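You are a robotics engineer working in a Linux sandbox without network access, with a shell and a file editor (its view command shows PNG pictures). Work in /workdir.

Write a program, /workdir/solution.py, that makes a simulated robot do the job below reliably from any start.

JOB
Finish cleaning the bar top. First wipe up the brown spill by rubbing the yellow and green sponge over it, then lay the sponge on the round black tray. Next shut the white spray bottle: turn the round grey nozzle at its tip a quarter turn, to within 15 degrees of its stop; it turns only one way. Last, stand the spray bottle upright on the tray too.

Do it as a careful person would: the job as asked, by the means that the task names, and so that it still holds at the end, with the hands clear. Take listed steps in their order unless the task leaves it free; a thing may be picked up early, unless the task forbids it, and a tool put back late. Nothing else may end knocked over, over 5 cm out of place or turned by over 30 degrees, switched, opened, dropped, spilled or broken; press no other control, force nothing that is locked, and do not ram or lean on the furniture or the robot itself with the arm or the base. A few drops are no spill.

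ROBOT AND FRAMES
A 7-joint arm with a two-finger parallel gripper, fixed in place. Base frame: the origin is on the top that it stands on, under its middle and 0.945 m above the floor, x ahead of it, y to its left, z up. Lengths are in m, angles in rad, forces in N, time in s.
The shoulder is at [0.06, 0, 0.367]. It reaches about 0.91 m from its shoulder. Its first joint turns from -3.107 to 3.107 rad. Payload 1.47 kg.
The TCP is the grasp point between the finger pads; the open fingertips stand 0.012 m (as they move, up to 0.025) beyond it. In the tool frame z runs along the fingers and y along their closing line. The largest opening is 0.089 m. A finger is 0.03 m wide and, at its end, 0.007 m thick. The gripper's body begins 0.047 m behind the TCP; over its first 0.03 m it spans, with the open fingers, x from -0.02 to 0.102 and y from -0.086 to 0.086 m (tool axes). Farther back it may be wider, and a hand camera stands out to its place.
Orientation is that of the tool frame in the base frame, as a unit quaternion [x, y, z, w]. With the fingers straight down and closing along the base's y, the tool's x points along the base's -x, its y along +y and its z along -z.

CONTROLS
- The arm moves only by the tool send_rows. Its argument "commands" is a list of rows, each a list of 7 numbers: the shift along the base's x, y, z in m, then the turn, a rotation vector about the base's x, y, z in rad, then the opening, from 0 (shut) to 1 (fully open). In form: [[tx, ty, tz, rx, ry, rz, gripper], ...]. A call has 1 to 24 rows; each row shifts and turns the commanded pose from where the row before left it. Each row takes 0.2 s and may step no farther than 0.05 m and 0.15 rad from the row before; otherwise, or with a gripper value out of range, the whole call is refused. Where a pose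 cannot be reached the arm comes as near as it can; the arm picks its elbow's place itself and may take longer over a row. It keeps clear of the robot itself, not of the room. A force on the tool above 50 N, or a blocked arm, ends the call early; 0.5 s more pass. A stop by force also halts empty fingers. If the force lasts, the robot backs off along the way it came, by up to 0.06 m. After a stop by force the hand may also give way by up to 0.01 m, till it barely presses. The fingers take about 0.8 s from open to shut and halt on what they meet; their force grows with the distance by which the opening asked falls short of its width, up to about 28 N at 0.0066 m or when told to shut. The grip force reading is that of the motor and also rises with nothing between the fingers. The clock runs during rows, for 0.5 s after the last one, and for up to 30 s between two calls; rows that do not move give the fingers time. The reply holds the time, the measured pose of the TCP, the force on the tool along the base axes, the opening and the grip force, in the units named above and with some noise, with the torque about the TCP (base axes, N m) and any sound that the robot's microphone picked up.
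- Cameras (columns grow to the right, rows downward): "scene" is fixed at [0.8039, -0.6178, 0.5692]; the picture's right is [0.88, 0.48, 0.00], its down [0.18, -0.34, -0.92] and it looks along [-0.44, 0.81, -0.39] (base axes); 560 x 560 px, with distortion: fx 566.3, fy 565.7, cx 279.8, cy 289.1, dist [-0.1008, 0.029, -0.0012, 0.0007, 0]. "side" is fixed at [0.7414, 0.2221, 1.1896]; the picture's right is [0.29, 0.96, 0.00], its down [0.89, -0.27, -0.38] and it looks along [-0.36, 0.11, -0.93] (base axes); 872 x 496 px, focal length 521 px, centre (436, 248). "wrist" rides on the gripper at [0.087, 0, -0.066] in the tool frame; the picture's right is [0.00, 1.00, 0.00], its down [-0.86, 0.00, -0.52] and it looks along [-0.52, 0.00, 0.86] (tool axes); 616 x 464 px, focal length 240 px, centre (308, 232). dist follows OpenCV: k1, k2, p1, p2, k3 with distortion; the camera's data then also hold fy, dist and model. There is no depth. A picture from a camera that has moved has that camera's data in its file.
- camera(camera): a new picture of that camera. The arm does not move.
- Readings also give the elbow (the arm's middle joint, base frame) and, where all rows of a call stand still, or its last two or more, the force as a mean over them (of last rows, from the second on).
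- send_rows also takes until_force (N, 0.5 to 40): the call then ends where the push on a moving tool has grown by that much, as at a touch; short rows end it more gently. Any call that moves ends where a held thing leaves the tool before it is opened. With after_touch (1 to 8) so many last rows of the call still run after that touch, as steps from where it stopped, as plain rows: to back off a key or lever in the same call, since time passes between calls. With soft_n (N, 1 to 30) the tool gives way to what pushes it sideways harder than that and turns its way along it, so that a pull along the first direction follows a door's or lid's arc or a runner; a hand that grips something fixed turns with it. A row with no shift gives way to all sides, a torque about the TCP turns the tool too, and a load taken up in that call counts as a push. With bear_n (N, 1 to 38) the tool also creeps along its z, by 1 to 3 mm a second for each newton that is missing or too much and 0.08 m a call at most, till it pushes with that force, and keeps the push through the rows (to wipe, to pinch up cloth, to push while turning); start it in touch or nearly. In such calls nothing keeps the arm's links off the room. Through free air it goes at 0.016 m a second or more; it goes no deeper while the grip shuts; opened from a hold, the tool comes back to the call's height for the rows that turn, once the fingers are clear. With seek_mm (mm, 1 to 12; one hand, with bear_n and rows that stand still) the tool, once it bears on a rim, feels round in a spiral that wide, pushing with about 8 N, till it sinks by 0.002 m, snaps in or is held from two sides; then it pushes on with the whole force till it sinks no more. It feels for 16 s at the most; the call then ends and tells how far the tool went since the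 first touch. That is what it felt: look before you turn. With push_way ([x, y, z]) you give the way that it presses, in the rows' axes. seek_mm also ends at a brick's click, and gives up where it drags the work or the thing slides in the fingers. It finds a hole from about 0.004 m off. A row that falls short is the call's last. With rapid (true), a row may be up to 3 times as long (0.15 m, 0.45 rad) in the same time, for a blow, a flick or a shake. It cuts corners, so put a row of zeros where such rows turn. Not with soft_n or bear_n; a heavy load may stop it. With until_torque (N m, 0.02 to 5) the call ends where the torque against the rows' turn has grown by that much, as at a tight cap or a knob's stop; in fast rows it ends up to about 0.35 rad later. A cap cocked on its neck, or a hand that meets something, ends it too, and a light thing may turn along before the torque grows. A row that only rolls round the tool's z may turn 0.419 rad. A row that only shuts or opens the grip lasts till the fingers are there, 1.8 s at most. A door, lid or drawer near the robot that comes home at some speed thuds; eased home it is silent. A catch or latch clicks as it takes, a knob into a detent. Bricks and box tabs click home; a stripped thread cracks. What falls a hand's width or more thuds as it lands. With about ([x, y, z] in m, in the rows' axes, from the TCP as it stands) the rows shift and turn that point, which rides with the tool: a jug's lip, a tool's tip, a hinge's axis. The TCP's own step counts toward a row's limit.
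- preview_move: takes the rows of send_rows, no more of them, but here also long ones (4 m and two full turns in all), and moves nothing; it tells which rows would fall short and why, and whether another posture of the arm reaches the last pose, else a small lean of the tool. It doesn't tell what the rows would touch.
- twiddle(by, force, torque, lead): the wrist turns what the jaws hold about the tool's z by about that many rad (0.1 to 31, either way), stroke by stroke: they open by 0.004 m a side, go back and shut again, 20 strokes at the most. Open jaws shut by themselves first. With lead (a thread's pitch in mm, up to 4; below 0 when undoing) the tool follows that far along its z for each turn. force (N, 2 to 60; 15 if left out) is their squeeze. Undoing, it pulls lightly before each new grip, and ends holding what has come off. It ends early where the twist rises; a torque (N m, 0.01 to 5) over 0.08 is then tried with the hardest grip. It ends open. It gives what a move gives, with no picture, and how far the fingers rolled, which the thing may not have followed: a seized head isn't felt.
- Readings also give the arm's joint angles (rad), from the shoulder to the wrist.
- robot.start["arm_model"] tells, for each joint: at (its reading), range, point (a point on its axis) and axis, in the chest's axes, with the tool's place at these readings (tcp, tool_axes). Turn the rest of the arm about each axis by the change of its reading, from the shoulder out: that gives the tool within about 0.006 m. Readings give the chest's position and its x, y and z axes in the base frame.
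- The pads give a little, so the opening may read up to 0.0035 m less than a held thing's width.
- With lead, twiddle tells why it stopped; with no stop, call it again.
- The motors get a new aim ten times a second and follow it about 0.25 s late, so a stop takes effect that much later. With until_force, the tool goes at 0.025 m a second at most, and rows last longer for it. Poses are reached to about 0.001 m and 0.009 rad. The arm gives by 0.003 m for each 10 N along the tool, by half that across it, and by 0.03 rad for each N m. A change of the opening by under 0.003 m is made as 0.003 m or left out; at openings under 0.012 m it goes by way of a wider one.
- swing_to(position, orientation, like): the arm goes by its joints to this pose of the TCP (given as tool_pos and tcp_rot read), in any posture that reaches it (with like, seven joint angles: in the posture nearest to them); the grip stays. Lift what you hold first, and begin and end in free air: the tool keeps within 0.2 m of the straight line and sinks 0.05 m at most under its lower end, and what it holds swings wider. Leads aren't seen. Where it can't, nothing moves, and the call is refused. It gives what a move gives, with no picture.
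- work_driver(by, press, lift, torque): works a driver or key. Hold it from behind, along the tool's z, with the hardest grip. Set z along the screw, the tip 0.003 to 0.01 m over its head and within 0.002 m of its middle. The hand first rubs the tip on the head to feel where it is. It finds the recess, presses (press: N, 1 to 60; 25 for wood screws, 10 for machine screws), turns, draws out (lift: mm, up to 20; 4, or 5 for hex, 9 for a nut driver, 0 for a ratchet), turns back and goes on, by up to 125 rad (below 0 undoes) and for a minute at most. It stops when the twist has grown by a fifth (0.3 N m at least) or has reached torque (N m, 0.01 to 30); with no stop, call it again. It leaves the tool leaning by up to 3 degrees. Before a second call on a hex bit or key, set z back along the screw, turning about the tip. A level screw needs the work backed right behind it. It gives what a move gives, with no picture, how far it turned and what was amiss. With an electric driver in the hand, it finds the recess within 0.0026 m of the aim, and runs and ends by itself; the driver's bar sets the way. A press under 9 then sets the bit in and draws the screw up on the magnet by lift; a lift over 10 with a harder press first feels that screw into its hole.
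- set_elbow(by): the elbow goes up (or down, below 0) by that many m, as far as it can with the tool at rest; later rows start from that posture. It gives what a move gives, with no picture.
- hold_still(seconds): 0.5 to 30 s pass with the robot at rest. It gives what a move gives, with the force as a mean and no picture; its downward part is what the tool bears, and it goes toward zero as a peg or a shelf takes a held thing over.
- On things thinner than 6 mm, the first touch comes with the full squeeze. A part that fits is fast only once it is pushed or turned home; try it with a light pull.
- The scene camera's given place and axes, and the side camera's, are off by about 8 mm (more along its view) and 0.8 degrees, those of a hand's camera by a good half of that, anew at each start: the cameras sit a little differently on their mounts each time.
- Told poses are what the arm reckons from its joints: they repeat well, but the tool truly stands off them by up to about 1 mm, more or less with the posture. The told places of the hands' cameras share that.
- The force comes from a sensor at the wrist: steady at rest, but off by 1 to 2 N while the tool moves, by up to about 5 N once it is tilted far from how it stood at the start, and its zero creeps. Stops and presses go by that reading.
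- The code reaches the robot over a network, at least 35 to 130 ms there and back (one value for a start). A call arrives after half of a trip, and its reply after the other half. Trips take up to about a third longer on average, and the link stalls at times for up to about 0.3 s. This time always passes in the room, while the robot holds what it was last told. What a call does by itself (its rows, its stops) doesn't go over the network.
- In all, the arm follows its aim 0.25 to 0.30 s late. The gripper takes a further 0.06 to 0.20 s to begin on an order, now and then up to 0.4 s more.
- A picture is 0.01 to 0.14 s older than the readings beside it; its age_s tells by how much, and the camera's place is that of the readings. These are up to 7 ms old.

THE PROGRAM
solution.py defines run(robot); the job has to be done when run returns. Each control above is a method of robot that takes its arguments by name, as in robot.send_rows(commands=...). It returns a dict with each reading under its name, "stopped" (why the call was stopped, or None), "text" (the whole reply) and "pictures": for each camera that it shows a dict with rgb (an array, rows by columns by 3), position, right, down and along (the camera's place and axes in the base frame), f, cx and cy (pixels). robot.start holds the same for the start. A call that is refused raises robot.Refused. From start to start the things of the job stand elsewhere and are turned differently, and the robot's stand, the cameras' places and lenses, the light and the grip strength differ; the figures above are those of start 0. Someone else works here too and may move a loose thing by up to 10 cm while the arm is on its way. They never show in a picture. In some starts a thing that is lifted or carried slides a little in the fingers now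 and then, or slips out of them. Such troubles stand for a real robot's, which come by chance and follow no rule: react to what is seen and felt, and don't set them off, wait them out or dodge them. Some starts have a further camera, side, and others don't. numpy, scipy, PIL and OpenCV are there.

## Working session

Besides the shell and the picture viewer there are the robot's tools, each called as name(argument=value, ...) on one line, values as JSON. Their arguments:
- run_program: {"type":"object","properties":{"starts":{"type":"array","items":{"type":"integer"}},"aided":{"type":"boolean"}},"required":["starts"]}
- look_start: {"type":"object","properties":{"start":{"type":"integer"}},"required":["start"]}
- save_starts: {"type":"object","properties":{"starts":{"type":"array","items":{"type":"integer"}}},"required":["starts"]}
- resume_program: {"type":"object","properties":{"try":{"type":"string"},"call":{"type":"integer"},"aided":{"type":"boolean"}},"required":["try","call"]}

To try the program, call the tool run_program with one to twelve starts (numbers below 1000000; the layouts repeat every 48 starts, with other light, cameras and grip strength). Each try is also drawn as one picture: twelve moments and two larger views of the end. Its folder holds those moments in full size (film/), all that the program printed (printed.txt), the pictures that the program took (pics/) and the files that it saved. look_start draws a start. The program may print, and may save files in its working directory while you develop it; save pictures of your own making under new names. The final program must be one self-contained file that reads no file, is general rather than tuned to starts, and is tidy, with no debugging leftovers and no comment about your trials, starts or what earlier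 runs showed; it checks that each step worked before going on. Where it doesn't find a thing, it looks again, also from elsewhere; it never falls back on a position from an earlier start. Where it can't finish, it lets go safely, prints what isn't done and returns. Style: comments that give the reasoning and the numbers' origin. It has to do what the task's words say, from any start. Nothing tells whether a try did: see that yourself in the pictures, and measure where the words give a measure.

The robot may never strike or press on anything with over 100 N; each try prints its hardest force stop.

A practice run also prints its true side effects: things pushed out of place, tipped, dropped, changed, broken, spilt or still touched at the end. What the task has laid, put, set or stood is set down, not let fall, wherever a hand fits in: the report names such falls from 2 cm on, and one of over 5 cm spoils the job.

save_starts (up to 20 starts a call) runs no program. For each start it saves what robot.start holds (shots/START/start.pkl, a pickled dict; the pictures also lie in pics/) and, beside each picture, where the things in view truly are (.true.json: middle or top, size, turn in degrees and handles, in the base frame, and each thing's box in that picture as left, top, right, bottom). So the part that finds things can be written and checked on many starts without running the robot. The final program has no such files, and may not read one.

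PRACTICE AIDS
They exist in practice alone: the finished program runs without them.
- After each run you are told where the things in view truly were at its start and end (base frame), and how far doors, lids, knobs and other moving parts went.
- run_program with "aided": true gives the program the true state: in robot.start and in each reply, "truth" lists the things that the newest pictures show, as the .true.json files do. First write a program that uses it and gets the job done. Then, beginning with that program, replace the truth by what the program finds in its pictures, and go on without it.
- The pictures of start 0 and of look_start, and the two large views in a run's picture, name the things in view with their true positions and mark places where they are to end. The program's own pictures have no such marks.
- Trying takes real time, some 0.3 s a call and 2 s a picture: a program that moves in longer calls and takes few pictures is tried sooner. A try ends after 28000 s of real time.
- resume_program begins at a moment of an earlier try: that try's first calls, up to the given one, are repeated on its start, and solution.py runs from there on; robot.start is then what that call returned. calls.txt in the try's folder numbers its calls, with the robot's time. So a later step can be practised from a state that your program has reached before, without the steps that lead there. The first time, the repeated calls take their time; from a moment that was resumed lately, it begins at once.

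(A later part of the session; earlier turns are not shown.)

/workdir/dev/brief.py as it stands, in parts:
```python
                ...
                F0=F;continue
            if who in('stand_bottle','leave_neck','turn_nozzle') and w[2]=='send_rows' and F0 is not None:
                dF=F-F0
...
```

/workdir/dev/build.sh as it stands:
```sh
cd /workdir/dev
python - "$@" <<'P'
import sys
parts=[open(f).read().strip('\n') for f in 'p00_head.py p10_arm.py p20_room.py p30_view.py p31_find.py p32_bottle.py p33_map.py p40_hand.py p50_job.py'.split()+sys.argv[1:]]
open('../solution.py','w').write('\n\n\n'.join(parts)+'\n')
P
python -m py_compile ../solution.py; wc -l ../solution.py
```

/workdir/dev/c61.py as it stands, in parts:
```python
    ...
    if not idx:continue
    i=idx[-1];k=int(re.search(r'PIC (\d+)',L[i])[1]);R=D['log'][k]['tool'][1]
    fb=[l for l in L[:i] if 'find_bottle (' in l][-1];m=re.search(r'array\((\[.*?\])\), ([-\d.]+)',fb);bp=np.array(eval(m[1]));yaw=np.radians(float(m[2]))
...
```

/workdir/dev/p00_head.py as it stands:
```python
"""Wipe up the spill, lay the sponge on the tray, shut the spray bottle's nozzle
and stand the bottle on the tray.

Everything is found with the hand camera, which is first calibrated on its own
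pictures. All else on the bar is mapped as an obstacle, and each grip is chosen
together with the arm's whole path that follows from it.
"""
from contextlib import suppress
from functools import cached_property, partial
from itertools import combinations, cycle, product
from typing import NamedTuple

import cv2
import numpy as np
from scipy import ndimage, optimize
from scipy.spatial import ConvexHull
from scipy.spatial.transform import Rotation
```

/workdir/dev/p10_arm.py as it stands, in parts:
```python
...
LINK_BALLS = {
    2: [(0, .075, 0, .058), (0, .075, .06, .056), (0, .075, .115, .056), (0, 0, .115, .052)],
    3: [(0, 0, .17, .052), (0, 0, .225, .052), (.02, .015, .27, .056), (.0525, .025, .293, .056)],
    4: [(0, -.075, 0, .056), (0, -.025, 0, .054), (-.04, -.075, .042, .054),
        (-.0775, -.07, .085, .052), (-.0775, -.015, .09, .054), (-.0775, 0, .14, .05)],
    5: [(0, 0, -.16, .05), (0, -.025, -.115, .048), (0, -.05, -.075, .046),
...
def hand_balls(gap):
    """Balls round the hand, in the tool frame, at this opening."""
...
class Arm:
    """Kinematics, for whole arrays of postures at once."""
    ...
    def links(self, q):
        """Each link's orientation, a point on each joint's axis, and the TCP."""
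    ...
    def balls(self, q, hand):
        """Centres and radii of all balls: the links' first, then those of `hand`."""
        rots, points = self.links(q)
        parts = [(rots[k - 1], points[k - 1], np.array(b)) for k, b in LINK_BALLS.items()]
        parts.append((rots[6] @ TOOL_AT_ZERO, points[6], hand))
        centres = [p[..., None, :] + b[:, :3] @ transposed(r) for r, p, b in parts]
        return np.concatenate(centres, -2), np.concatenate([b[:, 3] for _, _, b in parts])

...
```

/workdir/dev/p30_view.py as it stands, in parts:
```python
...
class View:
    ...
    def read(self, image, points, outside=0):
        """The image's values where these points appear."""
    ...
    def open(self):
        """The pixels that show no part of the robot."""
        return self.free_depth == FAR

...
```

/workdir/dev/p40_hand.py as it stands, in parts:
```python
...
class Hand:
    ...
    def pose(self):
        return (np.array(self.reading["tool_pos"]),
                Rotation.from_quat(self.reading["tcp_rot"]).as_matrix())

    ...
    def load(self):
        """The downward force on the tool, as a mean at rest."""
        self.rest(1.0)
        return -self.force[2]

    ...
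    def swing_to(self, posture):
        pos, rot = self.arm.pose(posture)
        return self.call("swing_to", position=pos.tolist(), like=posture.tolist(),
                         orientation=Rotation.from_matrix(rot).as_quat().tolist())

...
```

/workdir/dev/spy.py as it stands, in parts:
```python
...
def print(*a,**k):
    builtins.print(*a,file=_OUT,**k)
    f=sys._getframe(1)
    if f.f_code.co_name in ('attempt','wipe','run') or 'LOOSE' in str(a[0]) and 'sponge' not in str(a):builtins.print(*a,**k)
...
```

```bash
cd /workdir/dev; cat > probe.py <<'E'
def run(robot):
    np.set_printoptions(precision=3,suppress=True,linewidth=200)
    import pickle
    S=robot.start
    class A0(Arm):
        def __init__(s):s.shoulder=np.array([.0601,.0001,.3671])
    arm=A0()
    def go(q):
        pos,rot=arm.pose(q)
        try:r=robot.swing_to(position=pos.tolist(),like=q.tolist(),orientation=Rotation.from_matrix(rot).as_quat().tolist())
        except robot.Refused as e:print('refused',q,e);return
        print('like',q,'got',np.array(r['joint angles']),r['t'],r['stopped']);return r
    q0=np.array(S['joint angles']);q1=np.array([-0.476,1.014,0.628,1.84,-0.007,-1.386,-0.711])
    print('now',q0,S['tool_pos']);print('z on the line',arm.pose(np.linspace(q0,q1,11))[0][:,2])
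    for q in np.linspace(q0,q1,5)[1:]:r=go(q)
    print(r['text'])
    for q in np.linspace(q1,q0,5)[1:]:go(q)
    go(q1)
E
sh build.sh probe.py
```

```text
2098 ../solution.py
```

resume_program(try="025_start1013", call=147, aided=true)

```text
start 1013: the program ran to its end; ended at 262 s after 9 calls; force stops 0; side effects: spray tipped; spray on the floor; picture: runs/026_start1013/film.png
truly, at the start (base frame, m): sponge middle [0.274, 0.052, 0.016]; round tray middle [0.6, 0.3, 0.012], turned 0.0 degrees; spray bottle nozzle middle [0.824, -0.084, 0.259], turned to 90.0 degrees (shut 0.0, open 90.0); spray bottle middle [0.812, -0.036, 0.135], turned 104.0 degrees; twist-off cap middle [0.295, 0.385, 0.226], turned 30.0 degrees; ring pull middle [0.367, 0.292, 0.097], turned to -0.0 degrees (shut 0.0, open 85.0); scored flap middle [0.388, 0.3, 0.095], turned to 0.0 degrees (shut 0.0, open 80.0); lemon-lime soda can middle [0.375, 0.295, 0.05], turned 20.0 degrees; pour spout middle [0.282, 0.54, 0.301], turned 24.0 degrees
truly, at the end (base frame, m): sponge middle [0.56, 0.363, 0.02]; round tray middle [0.6, 0.3, 0.012], turned 0.0 degrees; spray bottle nozzle middle [1.176, -0.525, -0.921], turned to 0.0 degrees (shut 0.0, open 90.0); spray bottle middle [1.045, -0.501, -0.918], turned -122.0 degrees; coaster middle [0.835, 0.205, 0.003], turned 8.0 degrees
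truly, parts that move: spray bottle nozzle turns from 0 (shut) to 90 (open) degrees: 90 at the start, 0 to 90 on the way, 0 at the end; ring pull turns from 0 (shut) to 85 (open) degrees: -0 at the start, -0 to -0 on the way, -0 at the end; scored flap turns from 0 (shut) to 80 (open) degrees: 0 at the start, 0 to 0 on the way, 0 at the end; spray bottle trigger turns from 0 (shut) to 20 (open) degrees: -0 at the start, -0 to -0 on the way, -0 at the end; top bar drawer unit drawer slides from 0 (shut) to 475 (open) mm: 0 at the start, 0 to 0 on the way, 0 at the end; second bar drawer unit drawer slides from 0 (shut) to 475 (open) mm: 0 at the start, 0 to 0 on the way, 0 at the end
now [-0.545  0.958  0.682  1.616 -0.037 -0.663 -0.332] [0.8459, -0.0595, 0.3398]
z on the line [0.34  0.341 0.341 0.341 0.341 0.342 0.342 0.343 0.343 0.344 0.345]
like [-0.528  0.972  0.669  1.672 -0.029 -0.844 -0.427] got [-0.506  0.965  0.632  1.669 -0.04  -0.848 -0.389] 249.9 None
like [-0.51   0.986  0.655  1.728 -0.022 -1.024 -0.521] got [-0.487  0.97   0.613  1.73  -0.026 -1.023 -0.482] 250.9 None
like [-0.493  1.     0.641  1.784 -0.014 -1.205 -0.616] got [-0.464  0.984  0.599  1.782 -0.003 -1.208 -0.578] 252.2 None
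like [-0.476  1.014  0.628  1.84  -0.007 -1.386 -0.711] got [-0.445  0.997  0.583  1.84   0.009 -1.388 -0.679] 253.2 None
t: 253.2
tool_pos: [0.7493, -0.0608, 0.3447]
tcp_rot: [0.641, -0.006, 0.753, 0.149]
ft_force: [-1.6, 2.7, 1.2]
wrist_torque: [0.06, 0.16, -0.32]
finger_gap: 0.0577
gripper_force: 0.0
joint angles: [-0.445, 0.997, 0.583, 1.84, 0.009, -1.388, -0.679]
elbow: [0.3159, -0.09, 0.489]
chest position: [0.0001, -0.0001, 0.367]
chest axes: [[1.0, 0.0, 0.0], [0.0, 1.0, 0.0], [0.0, 0.0, 1.0]]
like [-0.493  1.     0.641  1.784 -0.014 -1.205 -0.616] got [-0.471  0.995  0.613  1.778 -0.007 -1.211 -0.595] 254.3 None
like [-0.51   0.986  0.655  1.728 -0.022 -1.024 -0.521] got [-0.489  0.974  0.618  1.726 -0.026 -1.025 -0.489] 255.4 None
like [-0.528  0.972  0.669  1.672 -0.029 -0.844 -0.427] got [-0.52   0.969  0.654  1.67  -0.033 -0.846 -0.414] 256.5 None
like [-0.545  0.958  0.682  1.616 -0.037 -0.663 -0.332] got [-0.525  0.948  0.649  1.614 -0.042 -0.67  -0.302] 257.5 None
like [-0.476  1.014  0.628  1.84  -0.007 -1.386 -0.711] got [ 0.923  0.815 -1.049  2.032 -2.756  0.96  -2.894] 262.3 None
```

```bash
cd /workdir/dev; cat > probe.py <<'E'
def run(robot):
    np.set_printoptions(precision=2,suppress=True,linewidth=200)
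    class A0(Arm):
        def __init__(s):s.shoulder=np.array([.0601,.0001,.3671])
    arm=A0();now=[np.array(robot.start['joint angles']),robot.start['t']]
    def go(q):
        pos,rot=arm.pose(q)
        try:r=robot.swing_to(position=pos.tolist(),like=q.tolist(),orientation=Rotation.from_matrix(rot).as_quat().tolist())
        except robot.Refused as e:return 'refused'
        dt=r['t']-now[1];now[:]=np.array(r['joint angles']),r['t'];d=abs(now[0]-q).max()
        return ('FLIP %s'%now[0] if d>.3 else 'ok')+' %.1fs'%dt+(' '+r['stopped'][:30] if r['stopped'] else '')
    def creep(q):
        for _ in range(3):
            if abs(q-now[0]).max()>2:go(q)
            for p in np.linspace(now[0],q,int(abs(q-now[0]).max()/.25)+2)[1:]:go(p)
            if abs(now[0]-q).max()<.15:return True
    q0=now[0].copy();q1=np.array([-0.476,1.014,0.628,1.84,-0.007,-1.386,-0.711]);I=np.eye(7)
    T=[('from .5',q0+.5*(q1-q0),q1),('from .25',q0+.25*(q1-q0),q1),('from .1',q0+.1*(q1-q0),q1),('to .9',q0,q0+.9*(q1-q0)),('back',q1,q0)]
    T+=[('q6 +%.2f'%s,q0+s*I[5],q1+s*I[5]) for s in (.05,.1,.2,.4)]
    T+=[('only q6',q1+.72*I[5],q1)]
    T+=[('q7 %+.1f'%s,q0+s*I[6],q1+s*I[6]) for s in (-.8,-.3,.3,.7,1.5,3)]
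    T+=[('q5 %+.1f'%s,q0+s*I[4],q1+s*I[4]) for s in (-.3,.3,-1.2)]
    T+=[('q1 +.3',q0+.3*I[0],q1+.3*I[0]),('q2 -.3',q0-.3*I[1],q1-.3*I[1]),('same',q0,q1)]
    for name,a,b in T:
        print(name,go(b) if creep(a) else 'no start')
E
sh build.sh probe.py; cat > c73.py <<'E'
exec(open('/workdir/dev/pv.py').read())
D=pickle.load(open('/workdir/runs/020_start1017/log.pkl','rb'));A=Arm(D['start'])
a=np.array(D['log'][37]['q']);b=np.array([-1.654,1.241,0.707,1.619,-1.397,-0.679,-0.025]);print(a,A.pose(np.linspace(a,b,11))[0][:,2])
E
python c73.py
```

```text
2105 ../solution.py
[-1.543  0.552  0.656  1.815 -1.812  0.08   0.679] [0.2966 0.2801 0.267  0.2569 0.2494 0.244  0.2402 0.2374 0.2351 0.2327 0.2295]
```

resume_program(try="025_start1013", call=147, aided=true)

```text
start 1013: the program ran to its end; ended at 452 s after 86 calls; force stops 4, the hardest at 66 N; side effects: spray tipped; spray on the floor; picture: runs/027_start1013/film.png
truly, at the start (base frame, m): sponge middle [0.274, 0.052, 0.016]; round tray middle [0.6, 0.3, 0.012], turned 0.0 degrees; spray bottle nozzle middle [0.824, -0.084, 0.259], turned to 90.0 degrees (shut 0.0, open 90.0); spray bottle middle [0.812, -0.036, 0.135], turned 104.0 degrees; twist-off cap middle [0.295, 0.385, 0.226], turned 30.0 degrees; ring pull middle [0.367, 0.292, 0.097], turned to -0.0 degrees (shut 0.0, open 85.0); scored flap middle [0.388, 0.3, 0.095], turned to 0.0 degrees (shut 0.0, open 80.0); lemon-lime soda can middle [0.375, 0.295, 0.05], turned 20.0 degrees; pour spout middle [0.282, 0.54, 0.301], turned 24.0 degrees
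truly, at the end (base frame, m): sponge middle [0.559, 0.395, 0.02]; round tray middle [0.601, 0.343, 0.012], turned 3.0 degrees; spray bottle middle [0.421, -0.405, -0.917], turned -178.0 degrees; coaster middle [0.835, 0.205, 0.003], turned 8.0 degrees
truly, parts that move: spray bottle nozzle turns from 0 (shut) to 90 (open) degrees: 90 at the start, 0 to 90 on the way, 0 at the end; ring pull turns from 0 (shut) to 85 (open) degrees: -0 at the start, -0 to -0 on the way, -0 at the end; scored flap turns from 0 (shut) to 80 (open) degrees: 0 at the start, 0 to 0 on the way, 0 at the end; spray bottle trigger turns from 0 (shut) to 20 (open) degrees: -0 at the start, -0 to -0 on the way, -0 at the end
from .5 ok 1.3s
from .25 ok 1.5s
from .1 FLIP [ 0.92  0.81 -1.04  2.03 -2.76  0.96 -2.89] 5.1s
to .9 FLIP [ 0.89  0.82 -1.04  1.98 -2.83  0.9  -2.82] 5.1s
back ok 1.7s
q6 +0.05 FLIP [ 0.93  0.85 -1.06  2.   -2.8   0.91 -2.84] 4.4s
q6 +0.10 FLIP [ 0.91  0.87 -1.06  1.97 -2.85  0.88 -2.79] 4.9s
q6 +0.20 FLIP [-0.81  1.45  1.25  1.86 -0.13 -1.15 -1.39] 2.1s
q6 +0.40 ok 1.9s
only q6 ok 1.7s
q7 -0.8 FLIP [-1.25  1.43  1.4   2.05  2.85  1.05  0.95] 4.4s
q7 -0.3 FLIP [ 1.06  1.08 -1.24  2.   -2.71  0.85 -2.94] 4.1s
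q7 +0.3 FLIP [ 0.74  0.65 -0.84  2.05 -2.81  1.03 -2.77] 4.5s
q7 +0.7 FLIP [ 0.79  0.68 -0.89  2.04 -2.8   1.02 -2.33] 4.6s
q7 +1.5 FLIP [ 0.67  0.6  -0.75  2.05 -2.84  1.05 -1.62] 4.4s
q7 +3.0 FLIP [-2.27 -0.76  2.16  2.04 -2.77  0.99  0.05] 4.5s
q5 -0.3 FLIP [ 1.11  1.02 -1.22  2.09 -2.82  1.17 -2.67] 4.2s
q5 +0.3 FLIP [-0.86  1.89  1.65  1.84 -0.28 -1.4  -1.83] 3.5s
q5 -1.2 FLIP [-0.42  0.42  0.44  2.2   2.15  1.57  2.68] 4.6s
q1 +.3 FLIP [ 1.13  0.71 -0.94  2.04 -2.79  1.   -2.99] 4.8s
q2 -.3 FLIP [ 1.22  0.99 -1.54  2.01 -2.72  0.89 -2.72] 4.8s
same FLIP [ 0.92  0.82 -1.05  2.03 -2.77  0.96 -2.88] 4.8s
```

```bash
cd /workdir/dev; cat > c74.py <<'E'
exec(open('/workdir/dev/pv.py').read())
np.set_printoptions(precision=3)
class A0(Arm):
    def __init__(s):s.shoulder=np.array([.0601,.0001,.3671])
A=A0()
def zs(q):
    rots,p=A.links(q);j7=p[5]+rots[5]@np.array([-.076,0,.097]);l5=p[4]+rots[3]@np.array([0,0,-.0])
    return np.stack([p[3][...,2],p[4][...,2],j7[...,2],p[6][...,2]],-1)
def show(name,ok,a,b):
    z=zs(np.linspace(a,b,21));low=min(z[0,3],z[-1,3])
    print('%-10s %-5s'%(name,ok),'start',z[0],'end',z[-1],'under min(own start,tcp low)',(np.minimum(z[0],low)-z.min(0)))
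if __name__=='__main__':
    q0=np.array([-0.545,0.958,0.682,1.616,-0.037,-0.663,-0.332]);q1=np.array([-0.476,1.014,0.628,1.84,-0.007,-1.386,-0.711]);I=np.eye(7)
    T=[('from .5',q0+.5*(q1-q0),q1),('from .25',q0+.25*(q1-q0),q1),('from .1',q0+.1*(q1-q0),q1),('to .9',q0,q0+.9*(q1-q0)),('back',q1,q0)]
    T+=[('q6 +%.2f'%s,q0+s*I[5],q1+s*I[5]) for s in (.05,.1,.2,.4)]
    T+=[('only q6',q1+.72*I[5],q1)]
    T+=[('q5 %+.1f'%s,q0+s*I[4],q1+s*I[4]) for s in (-.3,.3,-1.2)]
    T+=[('q2 -.3',q0-.3*I[1],q1-.3*I[1]),('same',q0,q1)]
    for n,a,b in T:show(n,n in('from .5','from .25','back','q6 +0.40','only q6'),a,b)
    show('alt .2',True,q0+.2*I[5],np.array([-0.81,1.45,1.25,1.86,-0.13,-1.15,-1.39]))
    show('alt q5',True,q0+.3*I[4],np.array([-0.86,1.89,1.65,1.84,-0.28,-1.4,-1.83]))
    show('flip',True,q0,np.array([0.92,0.82,-1.05,2.03,-2.77,0.96,-2.88]))
    P=lambda s:np.array(s.split(),float)
    a=P('-1.543  0.552  0.656  1.815 -1.812  0.08   0.679')
    show('1017',False,a,P('-1.654 1.241 0.707 1.619 -1.397 -0.679 -0.025'));show('1017alt',True,a,P('-1.011  1.086 -0.178  1.527 -0.979 -1.204  0.332'))
    for n,b,a in [('223','-0.557  1.467  2.507  1.661 -1.438  2.161 -0.81','-1.     1.014  2.142  1.707 -0.925  1.63  -0.991'),
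      ('1003','-1.613 -1.261  0.854  1.649  1.132  1.877  1.06','-1.363 -0.958  1.044  1.686  0.808  1.587  1.223'),
      ('1011','1.276 -1.501 -0.5    2.283 -1.088  2.151 -1.932','1.059 -1.377 -0.548  2.304 -1.     1.951 -2.037'),
      ('229','-1.441  1.528  2.238  2.052 -0.923  1.586 -2.057','-1.679  1.203  2.115  2.093 -0.625  1.325 -2.278'),
      ('1011b','0.504 -1.56  -0.843  2.178 -0.754  1.639 -2.182','0.276 -1.288 -0.922  2.211 -0.522  1.438 -2.4'),
      ('1004','-1.612 -1.367  0.478  1.863  0.813  2.457  1.558','-1.306 -1.206  0.572  1.913  0.724  2.236  1.805')]:show(n,False,P(a),P(b))
E
python c74.py
```

```text
from .5    True  start [0.494 0.275 0.341 0.342] end [0.486 0.236 0.318 0.345] under min(own start,tcp low) [-0.144  0.039  0.023  0.   ]
from .25   True  start [0.498 0.296 0.354 0.341] end [0.486 0.236 0.318 0.345] under min(own start,tcp low) [-0.145  0.06   0.023  0.   ]
from .1    False start [0.501 0.309 0.361 0.341] end [0.486 0.236 0.318 0.345] under min(own start,tcp low) [-0.145  0.073  0.023  0.   ]
to .9      False start [0.502 0.318 0.366 0.34 ] end [0.488 0.244 0.322 0.344] under min(own start,tcp low) [-0.147  0.075  0.018  0.   ]
back       True  start [0.486 0.236 0.318 0.345] end [0.502 0.318 0.366 0.34 ] under min(own start,tcp low) [-0.145  0.     0.     0.   ]
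q6 +0.05   False start [0.502 0.318 0.361 0.329] end [0.486 0.236 0.314 0.335] under min(own start,tcp low) [-0.157  0.082  0.015  0.   ]
q6 +0.10   False start [0.502 0.318 0.357 0.318] end [0.486 0.236 0.311 0.324] under min(own start,tcp low) [-0.168  0.082  0.007  0.   ]
q6 +0.20   False start [0.502 0.318 0.346 0.296] end [0.486 0.236 0.303 0.303] under min(own start,tcp low) [-0.19   0.059 -0.007  0.   ]
q6 +0.40   True  start [0.502 0.318 0.325 0.252] end [0.486 0.236 0.285 0.26 ] under min(own start,tcp low) [-0.234  0.016 -0.033  0.   ]
only q6    True  start [0.486 0.236 0.252 0.188] end [0.486 0.236 0.318 0.345] under min(own start,tcp low) [-0.298 -0.048 -0.064  0.   ]
q5 -0.3    False start [0.502 0.318 0.381 0.366] end [0.486 0.236 0.332 0.378] under min(own start,tcp low) [-0.12   0.082  0.034  0.   ]
q5 +0.3    False start [0.502 0.318 0.346 0.304] end [0.486 0.236 0.3   0.303] under min(own start,tcp low) [-0.183  0.067  0.003  0.003]
q5 -1.2    False start [0.502 0.318 0.378 0.362] end [0.486 0.236 0.346 0.409] under min(own start,tcp low) [-0.124  0.082  0.016  0.   ]
q2 -.3     False start [0.574 0.459 0.537 0.549] end [0.561 0.362 0.467 0.535] under min(own start,tcp low) [-0.026  0.096  0.067  0.   ]
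same       False start [0.502 0.318 0.366 0.34 ] end [0.486 0.236 0.318 0.345] under min(own start,tcp low) [-0.145  0.082  0.022  0.   ]
alt .2     True  start [0.502 0.318 0.346 0.296] end [0.386 0.273 0.301 0.301] under min(own start,tcp low) [-0.09   0.034  0.001  0.023]
alt q5     True  start [0.502 0.318 0.346 0.304] end [0.279 0.311 0.3   0.303] under min(own start,tcp low) [0.024 0.047 0.029 0.054]
flip       True  start [0.502 0.318 0.366 0.34 ] end [0.548 0.368 0.317 0.342] under min(own start,tcp low) [-0.161  0.084  0.208  0.335]
1017       False start [0.595 0.442 0.389 0.297] end [0.424 0.195 0.253 0.23 ] under min(own start,tcp low) [-0.195  0.034 -0.024  0.   ]
1017alt    True  start [0.595 0.442 0.389 0.297] end [0.458 0.206 0.254 0.23 ] under min(own start,tcp low) [-0.228  0.024 -0.025  0.004]
223        False start [0.546 0.723 0.656 0.515] end [0.44  0.723 0.656 0.514] under min(own start,tcp low) [ 0.075 -0.208 -0.141  0.   ]
1003       False start [0.557 0.722 0.656 0.514] end [0.489 0.722 0.656 0.514] under min(own start,tcp low) [ 0.025 -0.208 -0.141  0.   ]
1011       False start [0.468 0.691 0.612 0.472] end [0.433 0.693 0.612 0.472] under min(own start,tcp low) [ 0.034 -0.219 -0.14   0.   ]
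229        False start [0.498 0.623 0.577 0.453] end [0.412 0.618 0.577 0.453] under min(own start,tcp low) [ 0.04  -0.166 -0.124  0.   ]
1011b      False start [0.479 0.626 0.577 0.453] end [0.405 0.62  0.577 0.453] under min(own start,tcp low) [ 0.047 -0.168 -0.124  0.   ]
1004       False start [0.513 0.772 0.675 0.525] end [0.472 0.772 0.675 0.525] under min(own start,tcp low) [ 0.041 -0.247 -0.15   0.   ]
```

```bash
cd /workdir/dev; cat > c75.py <<'E'
import re
src=open('c74.py').read()
exec(src[:src.index('def zs')])
def feat(a,b):
    q=np.linspace(a,b,11);c,r=A.balls(q,hand_balls(.05));z=c[...,2]-r;t=A.pose(q)[0][:,2];low=min(t[0],t[-1])
    n=np.cumsum([0]+[len(v) for v in LINK_BALLS.values()]+[len(hand_balls(.05))])
    L=np.stack([z[:,i:j].min(1) for i,j in zip(n[1:-1],n[2:])],1)
    return L[0]-L.min(0),low-L.min(0),low-t.min()
def show(name,ok,a,b):
    d,u,s=feat(a,b);print('%-10s %-5s'%(name,ok),'drop',d,'under',u)
if __name__=='__main__':
    exec(src[src.index("if __name__"):])
    # accepted swings: straight routes between a picture and the next plan's goal
    rows=[]
    for d in sorted(glob.glob('/workdir/runs/0[12]*/log.pkl')):
        if d.split('/')[3]<'017':continue
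        D=pickle.load(open(d,'rb'))['log'];Ls=open(d[:-7]+'spy.txt').read().split('\n');a=None
        for i,l in enumerate(Ls):
            m=re.search(r'PIC (\d+)',l)
            if m:a=np.array(D[int(m[1])]['q'])
            elif 'send_rows' in l and 'stand_bottle<attempt' not in l:a=None
            elif l.startswith('    plan') and 'array' in l and a is not None:
                b=np.array(eval(l[l.index('array(')+6:l.rindex('])')+1]));n=int((abs(b-a)*[1,1,1,1,.7,.7,.4]).max()/.7)+1
                sw=[x for x in Ls[i+1:i+n+3] if ' swing_to ' in x][:n];qs=np.linspace(a,b,n+1)
                for k,x in enumerate(sw):
                    p=np.array(eval(re.search(r'\[.*?\]',x)[0]))
                    if np.linalg.norm(p-A.pose(qs[k+1])[0])>.004:break
                    dq=float(re.search(r'dq (\S+)',x)[1]);rows.append((dq,d.split('/')[3],x.split()[0],qs[k],qs[k+1],*feat(qs[k],qs[k+1])))
                    if dq>.04:break
                a=None
    print(len(rows));pickle.dump(rows,open('swings.pkl','wb'))
    sc=lambda r:np.minimum(r[5],r[6]-.02).max()
    for r in sorted(rows,key=lambda r:-sc(r))[:40]:print(r[0],r[1],r[2],'drop',r[5],'under',r[6],'%.3f'%r[7])
    print('deviating with low score');
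    for r in rows:
        if r[0]>.028 and sc(r)<.04:print(r[0],r[1],r[2],'drop',r[5],'under',r[6],r[4])
E
python c75.py
```

```text
from .5    True  drop [0.004 0.026 0.039 0.039 0.02 ] under [-0.063 -0.007  0.179  0.147  0.061]
from .25   True  drop [0.006 0.04  0.06  0.06  0.028] under [-0.064 -0.008  0.178  0.147  0.06 ]
from .1    False drop [0.007 0.047 0.073 0.073 0.033] under [-0.064 -0.008  0.178  0.146  0.06 ]
to .9      False drop [0.007 0.046 0.075 0.075 0.032] under [-0.065 -0.013  0.171  0.139  0.056]
back       True  drop [0. 0. 0. 0. 0.] under [-0.065 -0.008  0.178  0.146  0.059]
q6 +0.05   False drop [0.008 0.052 0.082 0.082 0.029] under [-0.076 -0.02   0.167  0.135  0.053]
q6 +0.10   False drop [0.008 0.052 0.082 0.082 0.022] under [-0.087 -0.031  0.156  0.124  0.048]
q6 +0.20   False drop [0.008 0.052 0.082 0.082 0.009] under [-0.109 -0.053  0.133  0.101  0.036]
q6 +0.40   True  drop [0.008 0.052 0.082 0.082 0.   ] under [-0.153 -0.097  0.089  0.058  0.03 ]
only q6    True  drop [0. 0. 0. 0. 0.] under [-0.217 -0.161  0.026 -0.006  0.026]
q5 -0.3    False drop [0.008 0.052 0.086 0.081 0.039] under [-0.039  0.017  0.197  0.174  0.068]
q5 +0.3    False drop [0.008 0.052 0.079 0.084 0.015] under [-0.102 -0.046  0.145  0.107  0.044]
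q5 -1.2    False drop [0.008 0.052 0.094 0.078 0.008] under [-0.043  0.013  0.167  0.18   0.054]
q2 -.3     False drop [0.006 0.032 0.098 0.096 0.061] under [0.091 0.078 0.24  0.217 0.096]
same       False drop [0.008 0.052 0.082 0.082 0.035] under [-0.065 -0.008  0.178  0.146  0.059]
alt .2     True  drop [0.077 0.159 0.074 0.05  0.019] under [-0.04   0.054  0.125  0.07   0.046]
alt q5     True  drop [0.171 0.251 0.076 0.058 0.047] under [0.061 0.154 0.142 0.082 0.076]
flip       True  drop [0.    0.034 0.038 0.18  0.342] under [-0.072 -0.026  0.133  0.244  0.367]
1017       False drop [0.09  0.226 0.279 0.21  0.054] under [-0.141 -0.06   0.073  0.09   0.025]
1017alt    True  drop [0.066 0.187 0.251 0.206 0.057] under [-0.164 -0.098  0.046  0.086  0.028]
223        False drop [0.072 0.097 0.064 0.    0.   ] under [ 0.182  0.175 -0.033 -0.104  0.033]
1003       False drop [0.046 0.068 0.042 0.    0.   ] under [ 0.147  0.061 -0.062 -0.104  0.033]
1011       False drop [0.021 0.032 0.018 0.    0.   ] under [ 0.145  0.13  -0.072 -0.103  0.026]
229        False drop [0.054 0.085 0.051 0.    0.   ] under [ 0.13   0.155 -0.031 -0.086  0.037]
1011b      False drop [0.046 0.073 0.044 0.    0.   ] under [ 0.136  0.159 -0.031 -0.086  0.037]
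1004       False drop [0.026 0.042 0.025 0.    0.   ] under [ 0.175  0.096 -0.073 -0.113  0.024]Traceback (most recent call last):
  File "/workdir/dev/c75.py", line 26, in <module>
    p=np.array(eval(re.search(r'\[.*?\]',x)[0]))
                    ~~~~~~~~~~~~~~~~~~~~~~~^^^
TypeError: 'NoneType' object is not subscriptable
```

```bash
cd /workdir/dev; python - <<'E'
s=open('c75.py').read()
s=s.replace("if ' swing_to ' in x]","if ' swing_to t ' in x]")
a=s.index('def feat');b=s.index('def show')
s=s[:a]+'''def feat(a,b):
    rots,p=A.links(np.linspace(a,b,11));L=np.stack([p[3][:,2],p[4][:,2],(p[5]+rots[5]@np.array([-.076,0,.097]))[:,2]],1);t=p[6][:,2];low=min(t[0],t[-1])
    return L[0]-L.min(0),low-L.min(0),low-t.min()
'''+s[b:]
s=s.replace("    exec(src[src.index(\"if __name__\"):])\n","").replace("sc=lambda r:np.minimum(r[5],r[6]-.02).max()","sc=lambda r:np.minimum(r[5],r[6]+.03).max()").replace("sc(r)<.04","sc(r)<.05")
open('c75.py','w').write(s)
E
python c75.py
```

```text
1472
0.005 021_start1017 160 drop [0.082 0.109 0.072] under [-0.18   0.026 -0.016] 0.000
0.041 021_start1004 220 drop [0.048 0.01  0.   ] under [ 0.017 -0.25  -0.145] 0.000
0.016 021_start1003 289 drop [0.099 0.004 0.   ] under [ 0.01  -0.249 -0.148] 0.000
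0.038 021_start1004 254 drop [0.043 0.    0.   ] under [ 0.009 -0.254 -0.139] 0.000
0.109 020_start1011 120 drop [0.037 0.005 0.   ] under [ 0.024 -0.212 -0.14 ] 0.000
0.092 021_start1004 216 drop [0.034 0.    0.   ] under [ 0.002 -0.237 -0.137] 0.000
0.002 021_start1011 150 drop [0.167 0.215 0.18 ] under [-0.205 -0.063  0.   ] 0.000
0.003 024_start238 229 drop [0.053 0.262 0.241] under [-0.218 -0.044  0.   ] 0.000
0.013 022_start1011 91 drop [0.    0.092 0.064] under [-0.309 -0.076  0.   ] 0.001
0.012 022_start1011 134 drop [0.161 0.227 0.199] under [-0.179 -0.051  0.   ] 0.000
0.002 025_start1011 151 drop [0.182 0.252 0.219] under [-0.211 -0.063  0.   ] 0.000
0.012 017_start220 94 drop [0.033 0.117 0.086] under [-0.297 -0.075 -0.   ] 0.000
0.027 023_start233 150 drop [0.167 0.271 0.234] under [-0.238 -0.068 -0.   ] 0.000
0.026 023_start231 136 drop [0.166 0.231 0.204] under [-0.229 -0.068 -0.   ] 0.000
0.002 020_start1011 136 drop [0.183 0.255 0.222] under [-0.213 -0.063 -0.   ] 0.000
0.057 021_start1002 185 drop [0.094 0.087 0.062] under [-0.001 -0.173 -0.116] 0.000
0.025 021_start1003 185 drop [0.069 0.072 0.057] under [-0.002 -0.168 -0.116] 0.000
0.011 020_start1017 170 drop [0.17  0.314 0.277] under [-0.136 -0.009 -0.028] 0.000
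0.009 021_start1004 229 drop [0.017 0.073 0.057] under [-0.011 -0.168 -0.116] 0.000
0.022 023_start230 148 drop [0.161 0.263 0.247] under [-0.19  -0.083 -0.016] 0.000
0.008 025_start1002 224 drop [0.174 0.214 0.18 ] under [-0.168 -0.061 -0.016] 0.000
0.022 017_start214 150 drop [0.174 0.282 0.268] under [-0.211 -0.083 -0.016] 0.000
0.022 023_start229 159 drop [0.162 0.237 0.218] under [-0.192 -0.089 -0.016] 0.000
0.101 021_start1003 188 drop [0.014 0.    0.   ] under [-0.005 -0.17  -0.116] 0.002
0.101 025_start1011 116 drop [0.011 0.005 0.   ] under [ 0.032 -0.183 -0.134] 0.000
0.04 021_start1004 228 drop [0.016 0.    0.   ] under [-0.022 -0.222 -0.14 ] 0.000
0.002 021_start1003 179 drop [0.033 0.095 0.035] under [-0.023 -0.114 -0.081] 0.007
0.014 020_start1011 114 drop [0.146 0.091 0.063] under [-0.024 -0.21  -0.14 ] 0.000
0.122 023_start229 125 drop [0.034 0.    0.   ] under [-0.026 -0.209 -0.14 ] 0.000
0.022 021_start1004 199 drop [0.073 0.171 0.131] under [-0.207 -0.096 -0.028] 0.000
0.021 022_start1004 207 drop [0.074 0.172 0.131] under [-0.207 -0.096 -0.028] 0.000
0.027 021_start1004 225 drop [0.015 0.02  0.   ] under [-0.028 -0.231 -0.149] 0.000
0.008 020_start1017 169 drop [0.092 0.157 0.098] under [-0.029 -0.046 -0.029] 0.000
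0.004 020_start1011 140 drop [0. 0. 0.] under [-0.212 -0.064 -0.   ] 0.000
0.005 020_start1017 173 drop [0. 0. 0.] under [-0.142 -0.004 -0.027] 0.000
0.005 021_start1002 149 drop [0. 0. 0.] under [-0.246 -0.086 -0.016] 0.000
0.006 021_start1002 192 drop [0. 0. 0.] under [-0.026 -0.193 -0.124] 0.000
0.012 021_start1003 182 drop [0. 0. 0.] under [-0.019 -0.109 -0.076] 0.000
0.001 021_start1004 202 drop [0. 0. 0.] under [-0.197 -0.093 -0.028] 0.000
0.006 021_start1004 232 drop [0. 0. 0.] under [-0.016 -0.168 -0.116] 0.000
deviating with low score
0.038 017_start222 136 drop [0. 0. 0.] under [-0.262 -0.177 -0.092] [-1.652 -0.052  1.547  1.74   0.044  1.411 -0.81 ]
0.163 017_start223 129 drop [0. 0. 0.] under [-0.051 -0.244 -0.14 ] [-0.557  1.467  2.507  1.661 -1.438  2.161 -0.81 ]
0.109 020_start1011 120 drop [0.037 0.005 0.   ] under [ 0.024 -0.212 -0.14 ] [ 1.103 -1.413 -0.82   1.81  -0.937  1.868 -1.642]
0.057 021_start1002 185 drop [0.094 0.087 0.062] under [-0.001 -0.173 -0.116] [-1.053  1.249  2.097  1.753 -0.421  1.805 -1.184]
0.101 021_start1003 188 drop [0.014 0.    0.   ] under [-0.005 -0.17  -0.116] [-1.613 -1.261  0.854  1.649  1.132  1.877  1.06 ]
0.092 021_start1004 216 drop [0.034 0.    0.   ] under [ 0.002 -0.237 -0.137] [-1.612 -1.367  0.478  1.863  0.813  2.457  1.558]
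0.041 021_start1004 220 drop [0.048 0.01  0.   ] under [ 0.017 -0.25  -0.145] [-1.759 -1.258  0.752  1.419  1.024  2.511  2.508]
0.04 021_start1004 228 drop [0.016 0.    0.   ] under [-0.022 -0.222 -0.14 ] [-1.901 -1.509  0.889  1.404  1.51   1.942  1.494]
0.038 021_start1004 254 drop [0.043 0.    0.   ] under [ 0.009 -0.254 -0.139] [-1.927 -1.27   0.532  1.912  0.839  2.644  2.306]
0.071 021_start1011 115 drop [0.002 0.    0.   ] under [-0.048 -0.22  -0.14 ] [ 1.276 -1.501 -0.5    2.283 -1.088  2.151 -1.932]
0.035 022_start1003 193 drop [0.012 0.    0.   ] under [-0.088 -0.227 -0.124] [-1.61  -1.203  1.255  1.114  0.76   1.627  0.935]
0.122 023_start229 125 drop [0.034 0.    0.   ] under [-0.026 -0.209 -0.14 ] [-1.441  1.528  2.238  2.052 -0.923  1.586 -2.057]
0.101 025_start1011 116 drop [0.011 0.005 0.   ] under [ 0.032 -0.183 -0.134] [ 0.504 -1.56  -0.843  2.178 -0.754  1.639 -2.182]
```

```bash
cd /workdir/dev; ls; cat build.sh; wc -l p*.py; cat p40_hand.py
```

```text
E.npy
R0.npy
R1.npy
aided.sh
b.png
brief.py
build.sh
c.png
c1.py
c10.py
c11.py
c12.py
c13.py
c14.py
c15.py
c16.py
c17.py
c18.py
c19.py
c2.py
c20.py
c21.py
c22.py
c23.py
c24.py
c25.py
c26.py
c27.py
c28.py
c29.py
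c3.py
c30.py
c31.py
c32.py
c33.py
c34.py
c35.py
c36.py
c37.py
c38.py
c39.py
c4.py
c40.py
c41.py
c42.py
c43.py
c44.py
c45.py
c46.py
c47.py
c48.py
c49.py
c5.py
c50.py
c51.py
c6.py
c60.py
c61.py
c62.py
c63.py
c7.py
c70.py
c71.py
c72.py
c73.py
c74.py
c75.py
c8.py
c9.py
carve.npz
carve.py
common.py
e1.py
e2.py
e3.py
e4.py
explib.py
expplan.py
fake.py
fault.py
kin0.py
log.pkl
mkfault.py
o.png
o0.txt
o1.txt
off.pkl
ortho.py
p00_head.py
p10_arm.py
p20_room.py
p30_view.py
p31_find.py
p32_bottle.py
p33_map.py
p40_bak21.py
p40_hand.py
p50_bak21.py
p50_bak24.py
p50_job.py
p50_old.py
probe.py
pv.py
rect.py
rim.py
scene0.png
scene1.png
scene2.png
scene3.png
sheet.py
showc.py
side0.png
side1.png
spy.py
spy.txt
stub.py
swings.pkl
t1.py
t2.py
t3.py
t4.py
t5.py
t6.py
t7.py
t8.py
truthworld.py
v.png
cd /workdir/dev
python - "$@" <<'P'
import sys
parts=[open(f).read().strip('\n') for f in 'p00_head.py p10_arm.py p20_room.py p30_view.py p31_find.py p32_bottle.py p33_map.py p40_hand.py p50_job.py'.split()+sys.argv[1:]]
open('../solution.py','w').write('\n\n\n'.join(parts)+'\n')
P
python -m py_compile ../solution.py; wc -l ../solution.py
    18 p00_head.py
   180 p10_arm.py
   232 p20_room.py
   273 p30_view.py
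   136 p31_find.py
   178 p32_bottle.py
   108 p33_map.py
   132 p40_bak21.py
   154 p40_hand.py
   729 p50_bak21.py
   790 p50_bak24.py
   793 p50_job.py
   564 p50_old.py
    25 probe.py
    26 pv.py
  4338 total
# ---------------------------------------------------------------- moving

def between(a, b, share):
    """The pose that far along the straight way from pose a to pose b."""
    spin = Rotation.from_matrix(b[1] @ a[1].T).as_rotvec()
    return a[0] + share * (b[0] - a[0]), Rotation.from_rotvec(share * spin).as_matrix() @ a[1]


def pose_change(a, b):
    return b[0] - a[0], Rotation.from_matrix(b[1] @ a[1].T).as_rotvec()


def shifted(pose, by):
    return pose[0] + by, pose[1]


def backed_off(pose, distance):
    return shifted(pose, -distance * pose[1][:, 2])


class Hand:
    """The robot's controls, in terms of poses, postures and openings."""

    ROW_TIME = 0.2

    def __init__(self, robot, arm, room):
        self.robot, self.arm, self.room = robot, arm, room
        self.reading = robot.start
        self.opening = MAX_GAP
        self.mount = Mount()
        self.trail = []          # postures that the last travel went through

    @property
    def pose(self):
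        return (np.array(self.reading["tool_pos"]),
                Rotation.from_quat(self.reading["tcp_rot"]).as_matrix())

    @property
    def posture(self):
        return np.array(self.reading["joint angles"])

    @property
    def gap(self):
        return self.reading["finger_gap"]

    @property
    def squeeze(self):
        return self.reading["gripper_force"]

    @property
    def force(self):
        return np.array(self.reading["ft_force"])

    @property
    def torque(self):
        """In the tool's frame, in which the sensor's error stays the same."""
        return self.reading["wrist_torque"] @ self.pose[1]

    def call(self, control, **arguments):
        try:
            self.reading = getattr(self.robot, control)(**arguments)
        except self.robot.Refused as refusal:
            raise Trouble(f"{control} was refused: {refusal}") from refusal
        return self.reading["stopped"]

    def send(self, steps, **options):
        """Run rows of shift and turn; gives the reason if they ended early."""
        rows = [[*map(float, step), self.opening / MAX_GAP] for step in steps]
        for first in range(0, len(rows), 24):
            stopped = self.call("send_rows", commands=rows[first:first + 24], **options)
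            if stopped:
                return stopped
        return None

    def follow(self, poses, speed=0.1, spin=0.45, origin=None, **options):
        """Go straight from pose to pose, at these speeds (m/s, rad/s). With
        `origin` the steps are taken as if the tool began there."""
        steps = []
        for a, b in zip([origin or self.pose] + list(poses), poses):
            shift, twist = pose_change(a, b)
            seconds = max(np.linalg.norm(shift) / speed, np.linalg.norm(twist) / spin)
            count = int(seconds / self.ROW_TIME) + 1
            steps += [np.concatenate([shift, twist]) / count] * count
        return self.send(steps, **options)

    def move(self, poses, **options):
        """Like follow, where nothing should end the move early."""
        stopped = self.follow(poses, **options)
        if stopped:
            raise Trouble(f"a move ended early: {stopped}")

    def grip(self, opening):
        if opening != self.opening or abs(self.gap - opening) > 0.004:
            self.opening = opening
            self.send(np.zeros((2, 6)))

    def load(self):
        """The downward force on the tool, as a mean at rest."""
        self.rest(1.0)
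        return -self.force[2]

    def rest(self, seconds=0.5):
        self.call("hold_still", seconds=seconds)

    def travel(self, goal, stage=None):
        """Bring the arm into a posture through free air. Short swings keep
        the robot on the planned line; if it strays, the way is planned anew."""
        stage, self.trail = stage or Stage(self.gap), []
        try:
            for _ in range(4):
                if (abs(self.posture - goal).max() < 0.01
                        or all(self.swing(corner) for corner in self.room.route(self.posture, goal, stage))):
                    return
            raise Trouble("the arm does not take the planned posture")
        except Trouble:
            self.room.shunned = np.vstack([self.room.shunned, goal])
            raise

    def retrace(self):
        """Go back the way of the last travel, which is known to be free."""
        while self.trail:
            self.swing_to(self.trail.pop())

    def swing_to(self, posture):
        pos, rot = self.arm.pose(posture)
        return self.call("swing_to", position=pos.tolist(), like=posture.tolist(),
                         orientation=Rotation.from_matrix(rot).as_quat().tolist())

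    def swing(self, goal):
        """Move the joints linearly; tells whether the arm kept to that."""
        start = self.posture
        weights = np.array([1, 1, 1, 1, 0.7, 0.7, 0.4])   # wrist joints sweep less
        count = int((abs(goal - start) * weights).max() / 0.7) + 1
        for q in np.linspace(start, goal, count + 1)[1:]:
            before, force = self.posture, self.force
            # The reading changes by up to 5 N with the tool's tilt; more is a touch.
            if self.swing_to(q) or min(np.linalg.norm([self.force, self.force - force], axis=1)) > 6:
                self.swing_to(before)
                raise Trouble("the hand has met something on its way")
            self.trail.append(before)
            # Joints in line may share a turn differently, so it is the links' places that count.
            there, here = (self.arm.balls(posture, hand_balls(self.gap))[0] for posture in (q, self.posture))
            if np.linalg.norm(there - here, axis=1)[len(LINK_BALLS[2]):].max() > 0.04:
                return False
        return True

    def picture(self):
        """A view from the hand camera, once the arm has settled."""
        self.rest()
        picture = self.robot.camera(camera="wrist")["pictures"]["wrist"]
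        return View(picture, self.mount, self.pose, self.gap,
                    self.arm.balls(self.posture, hand_balls(self.gap)))
```

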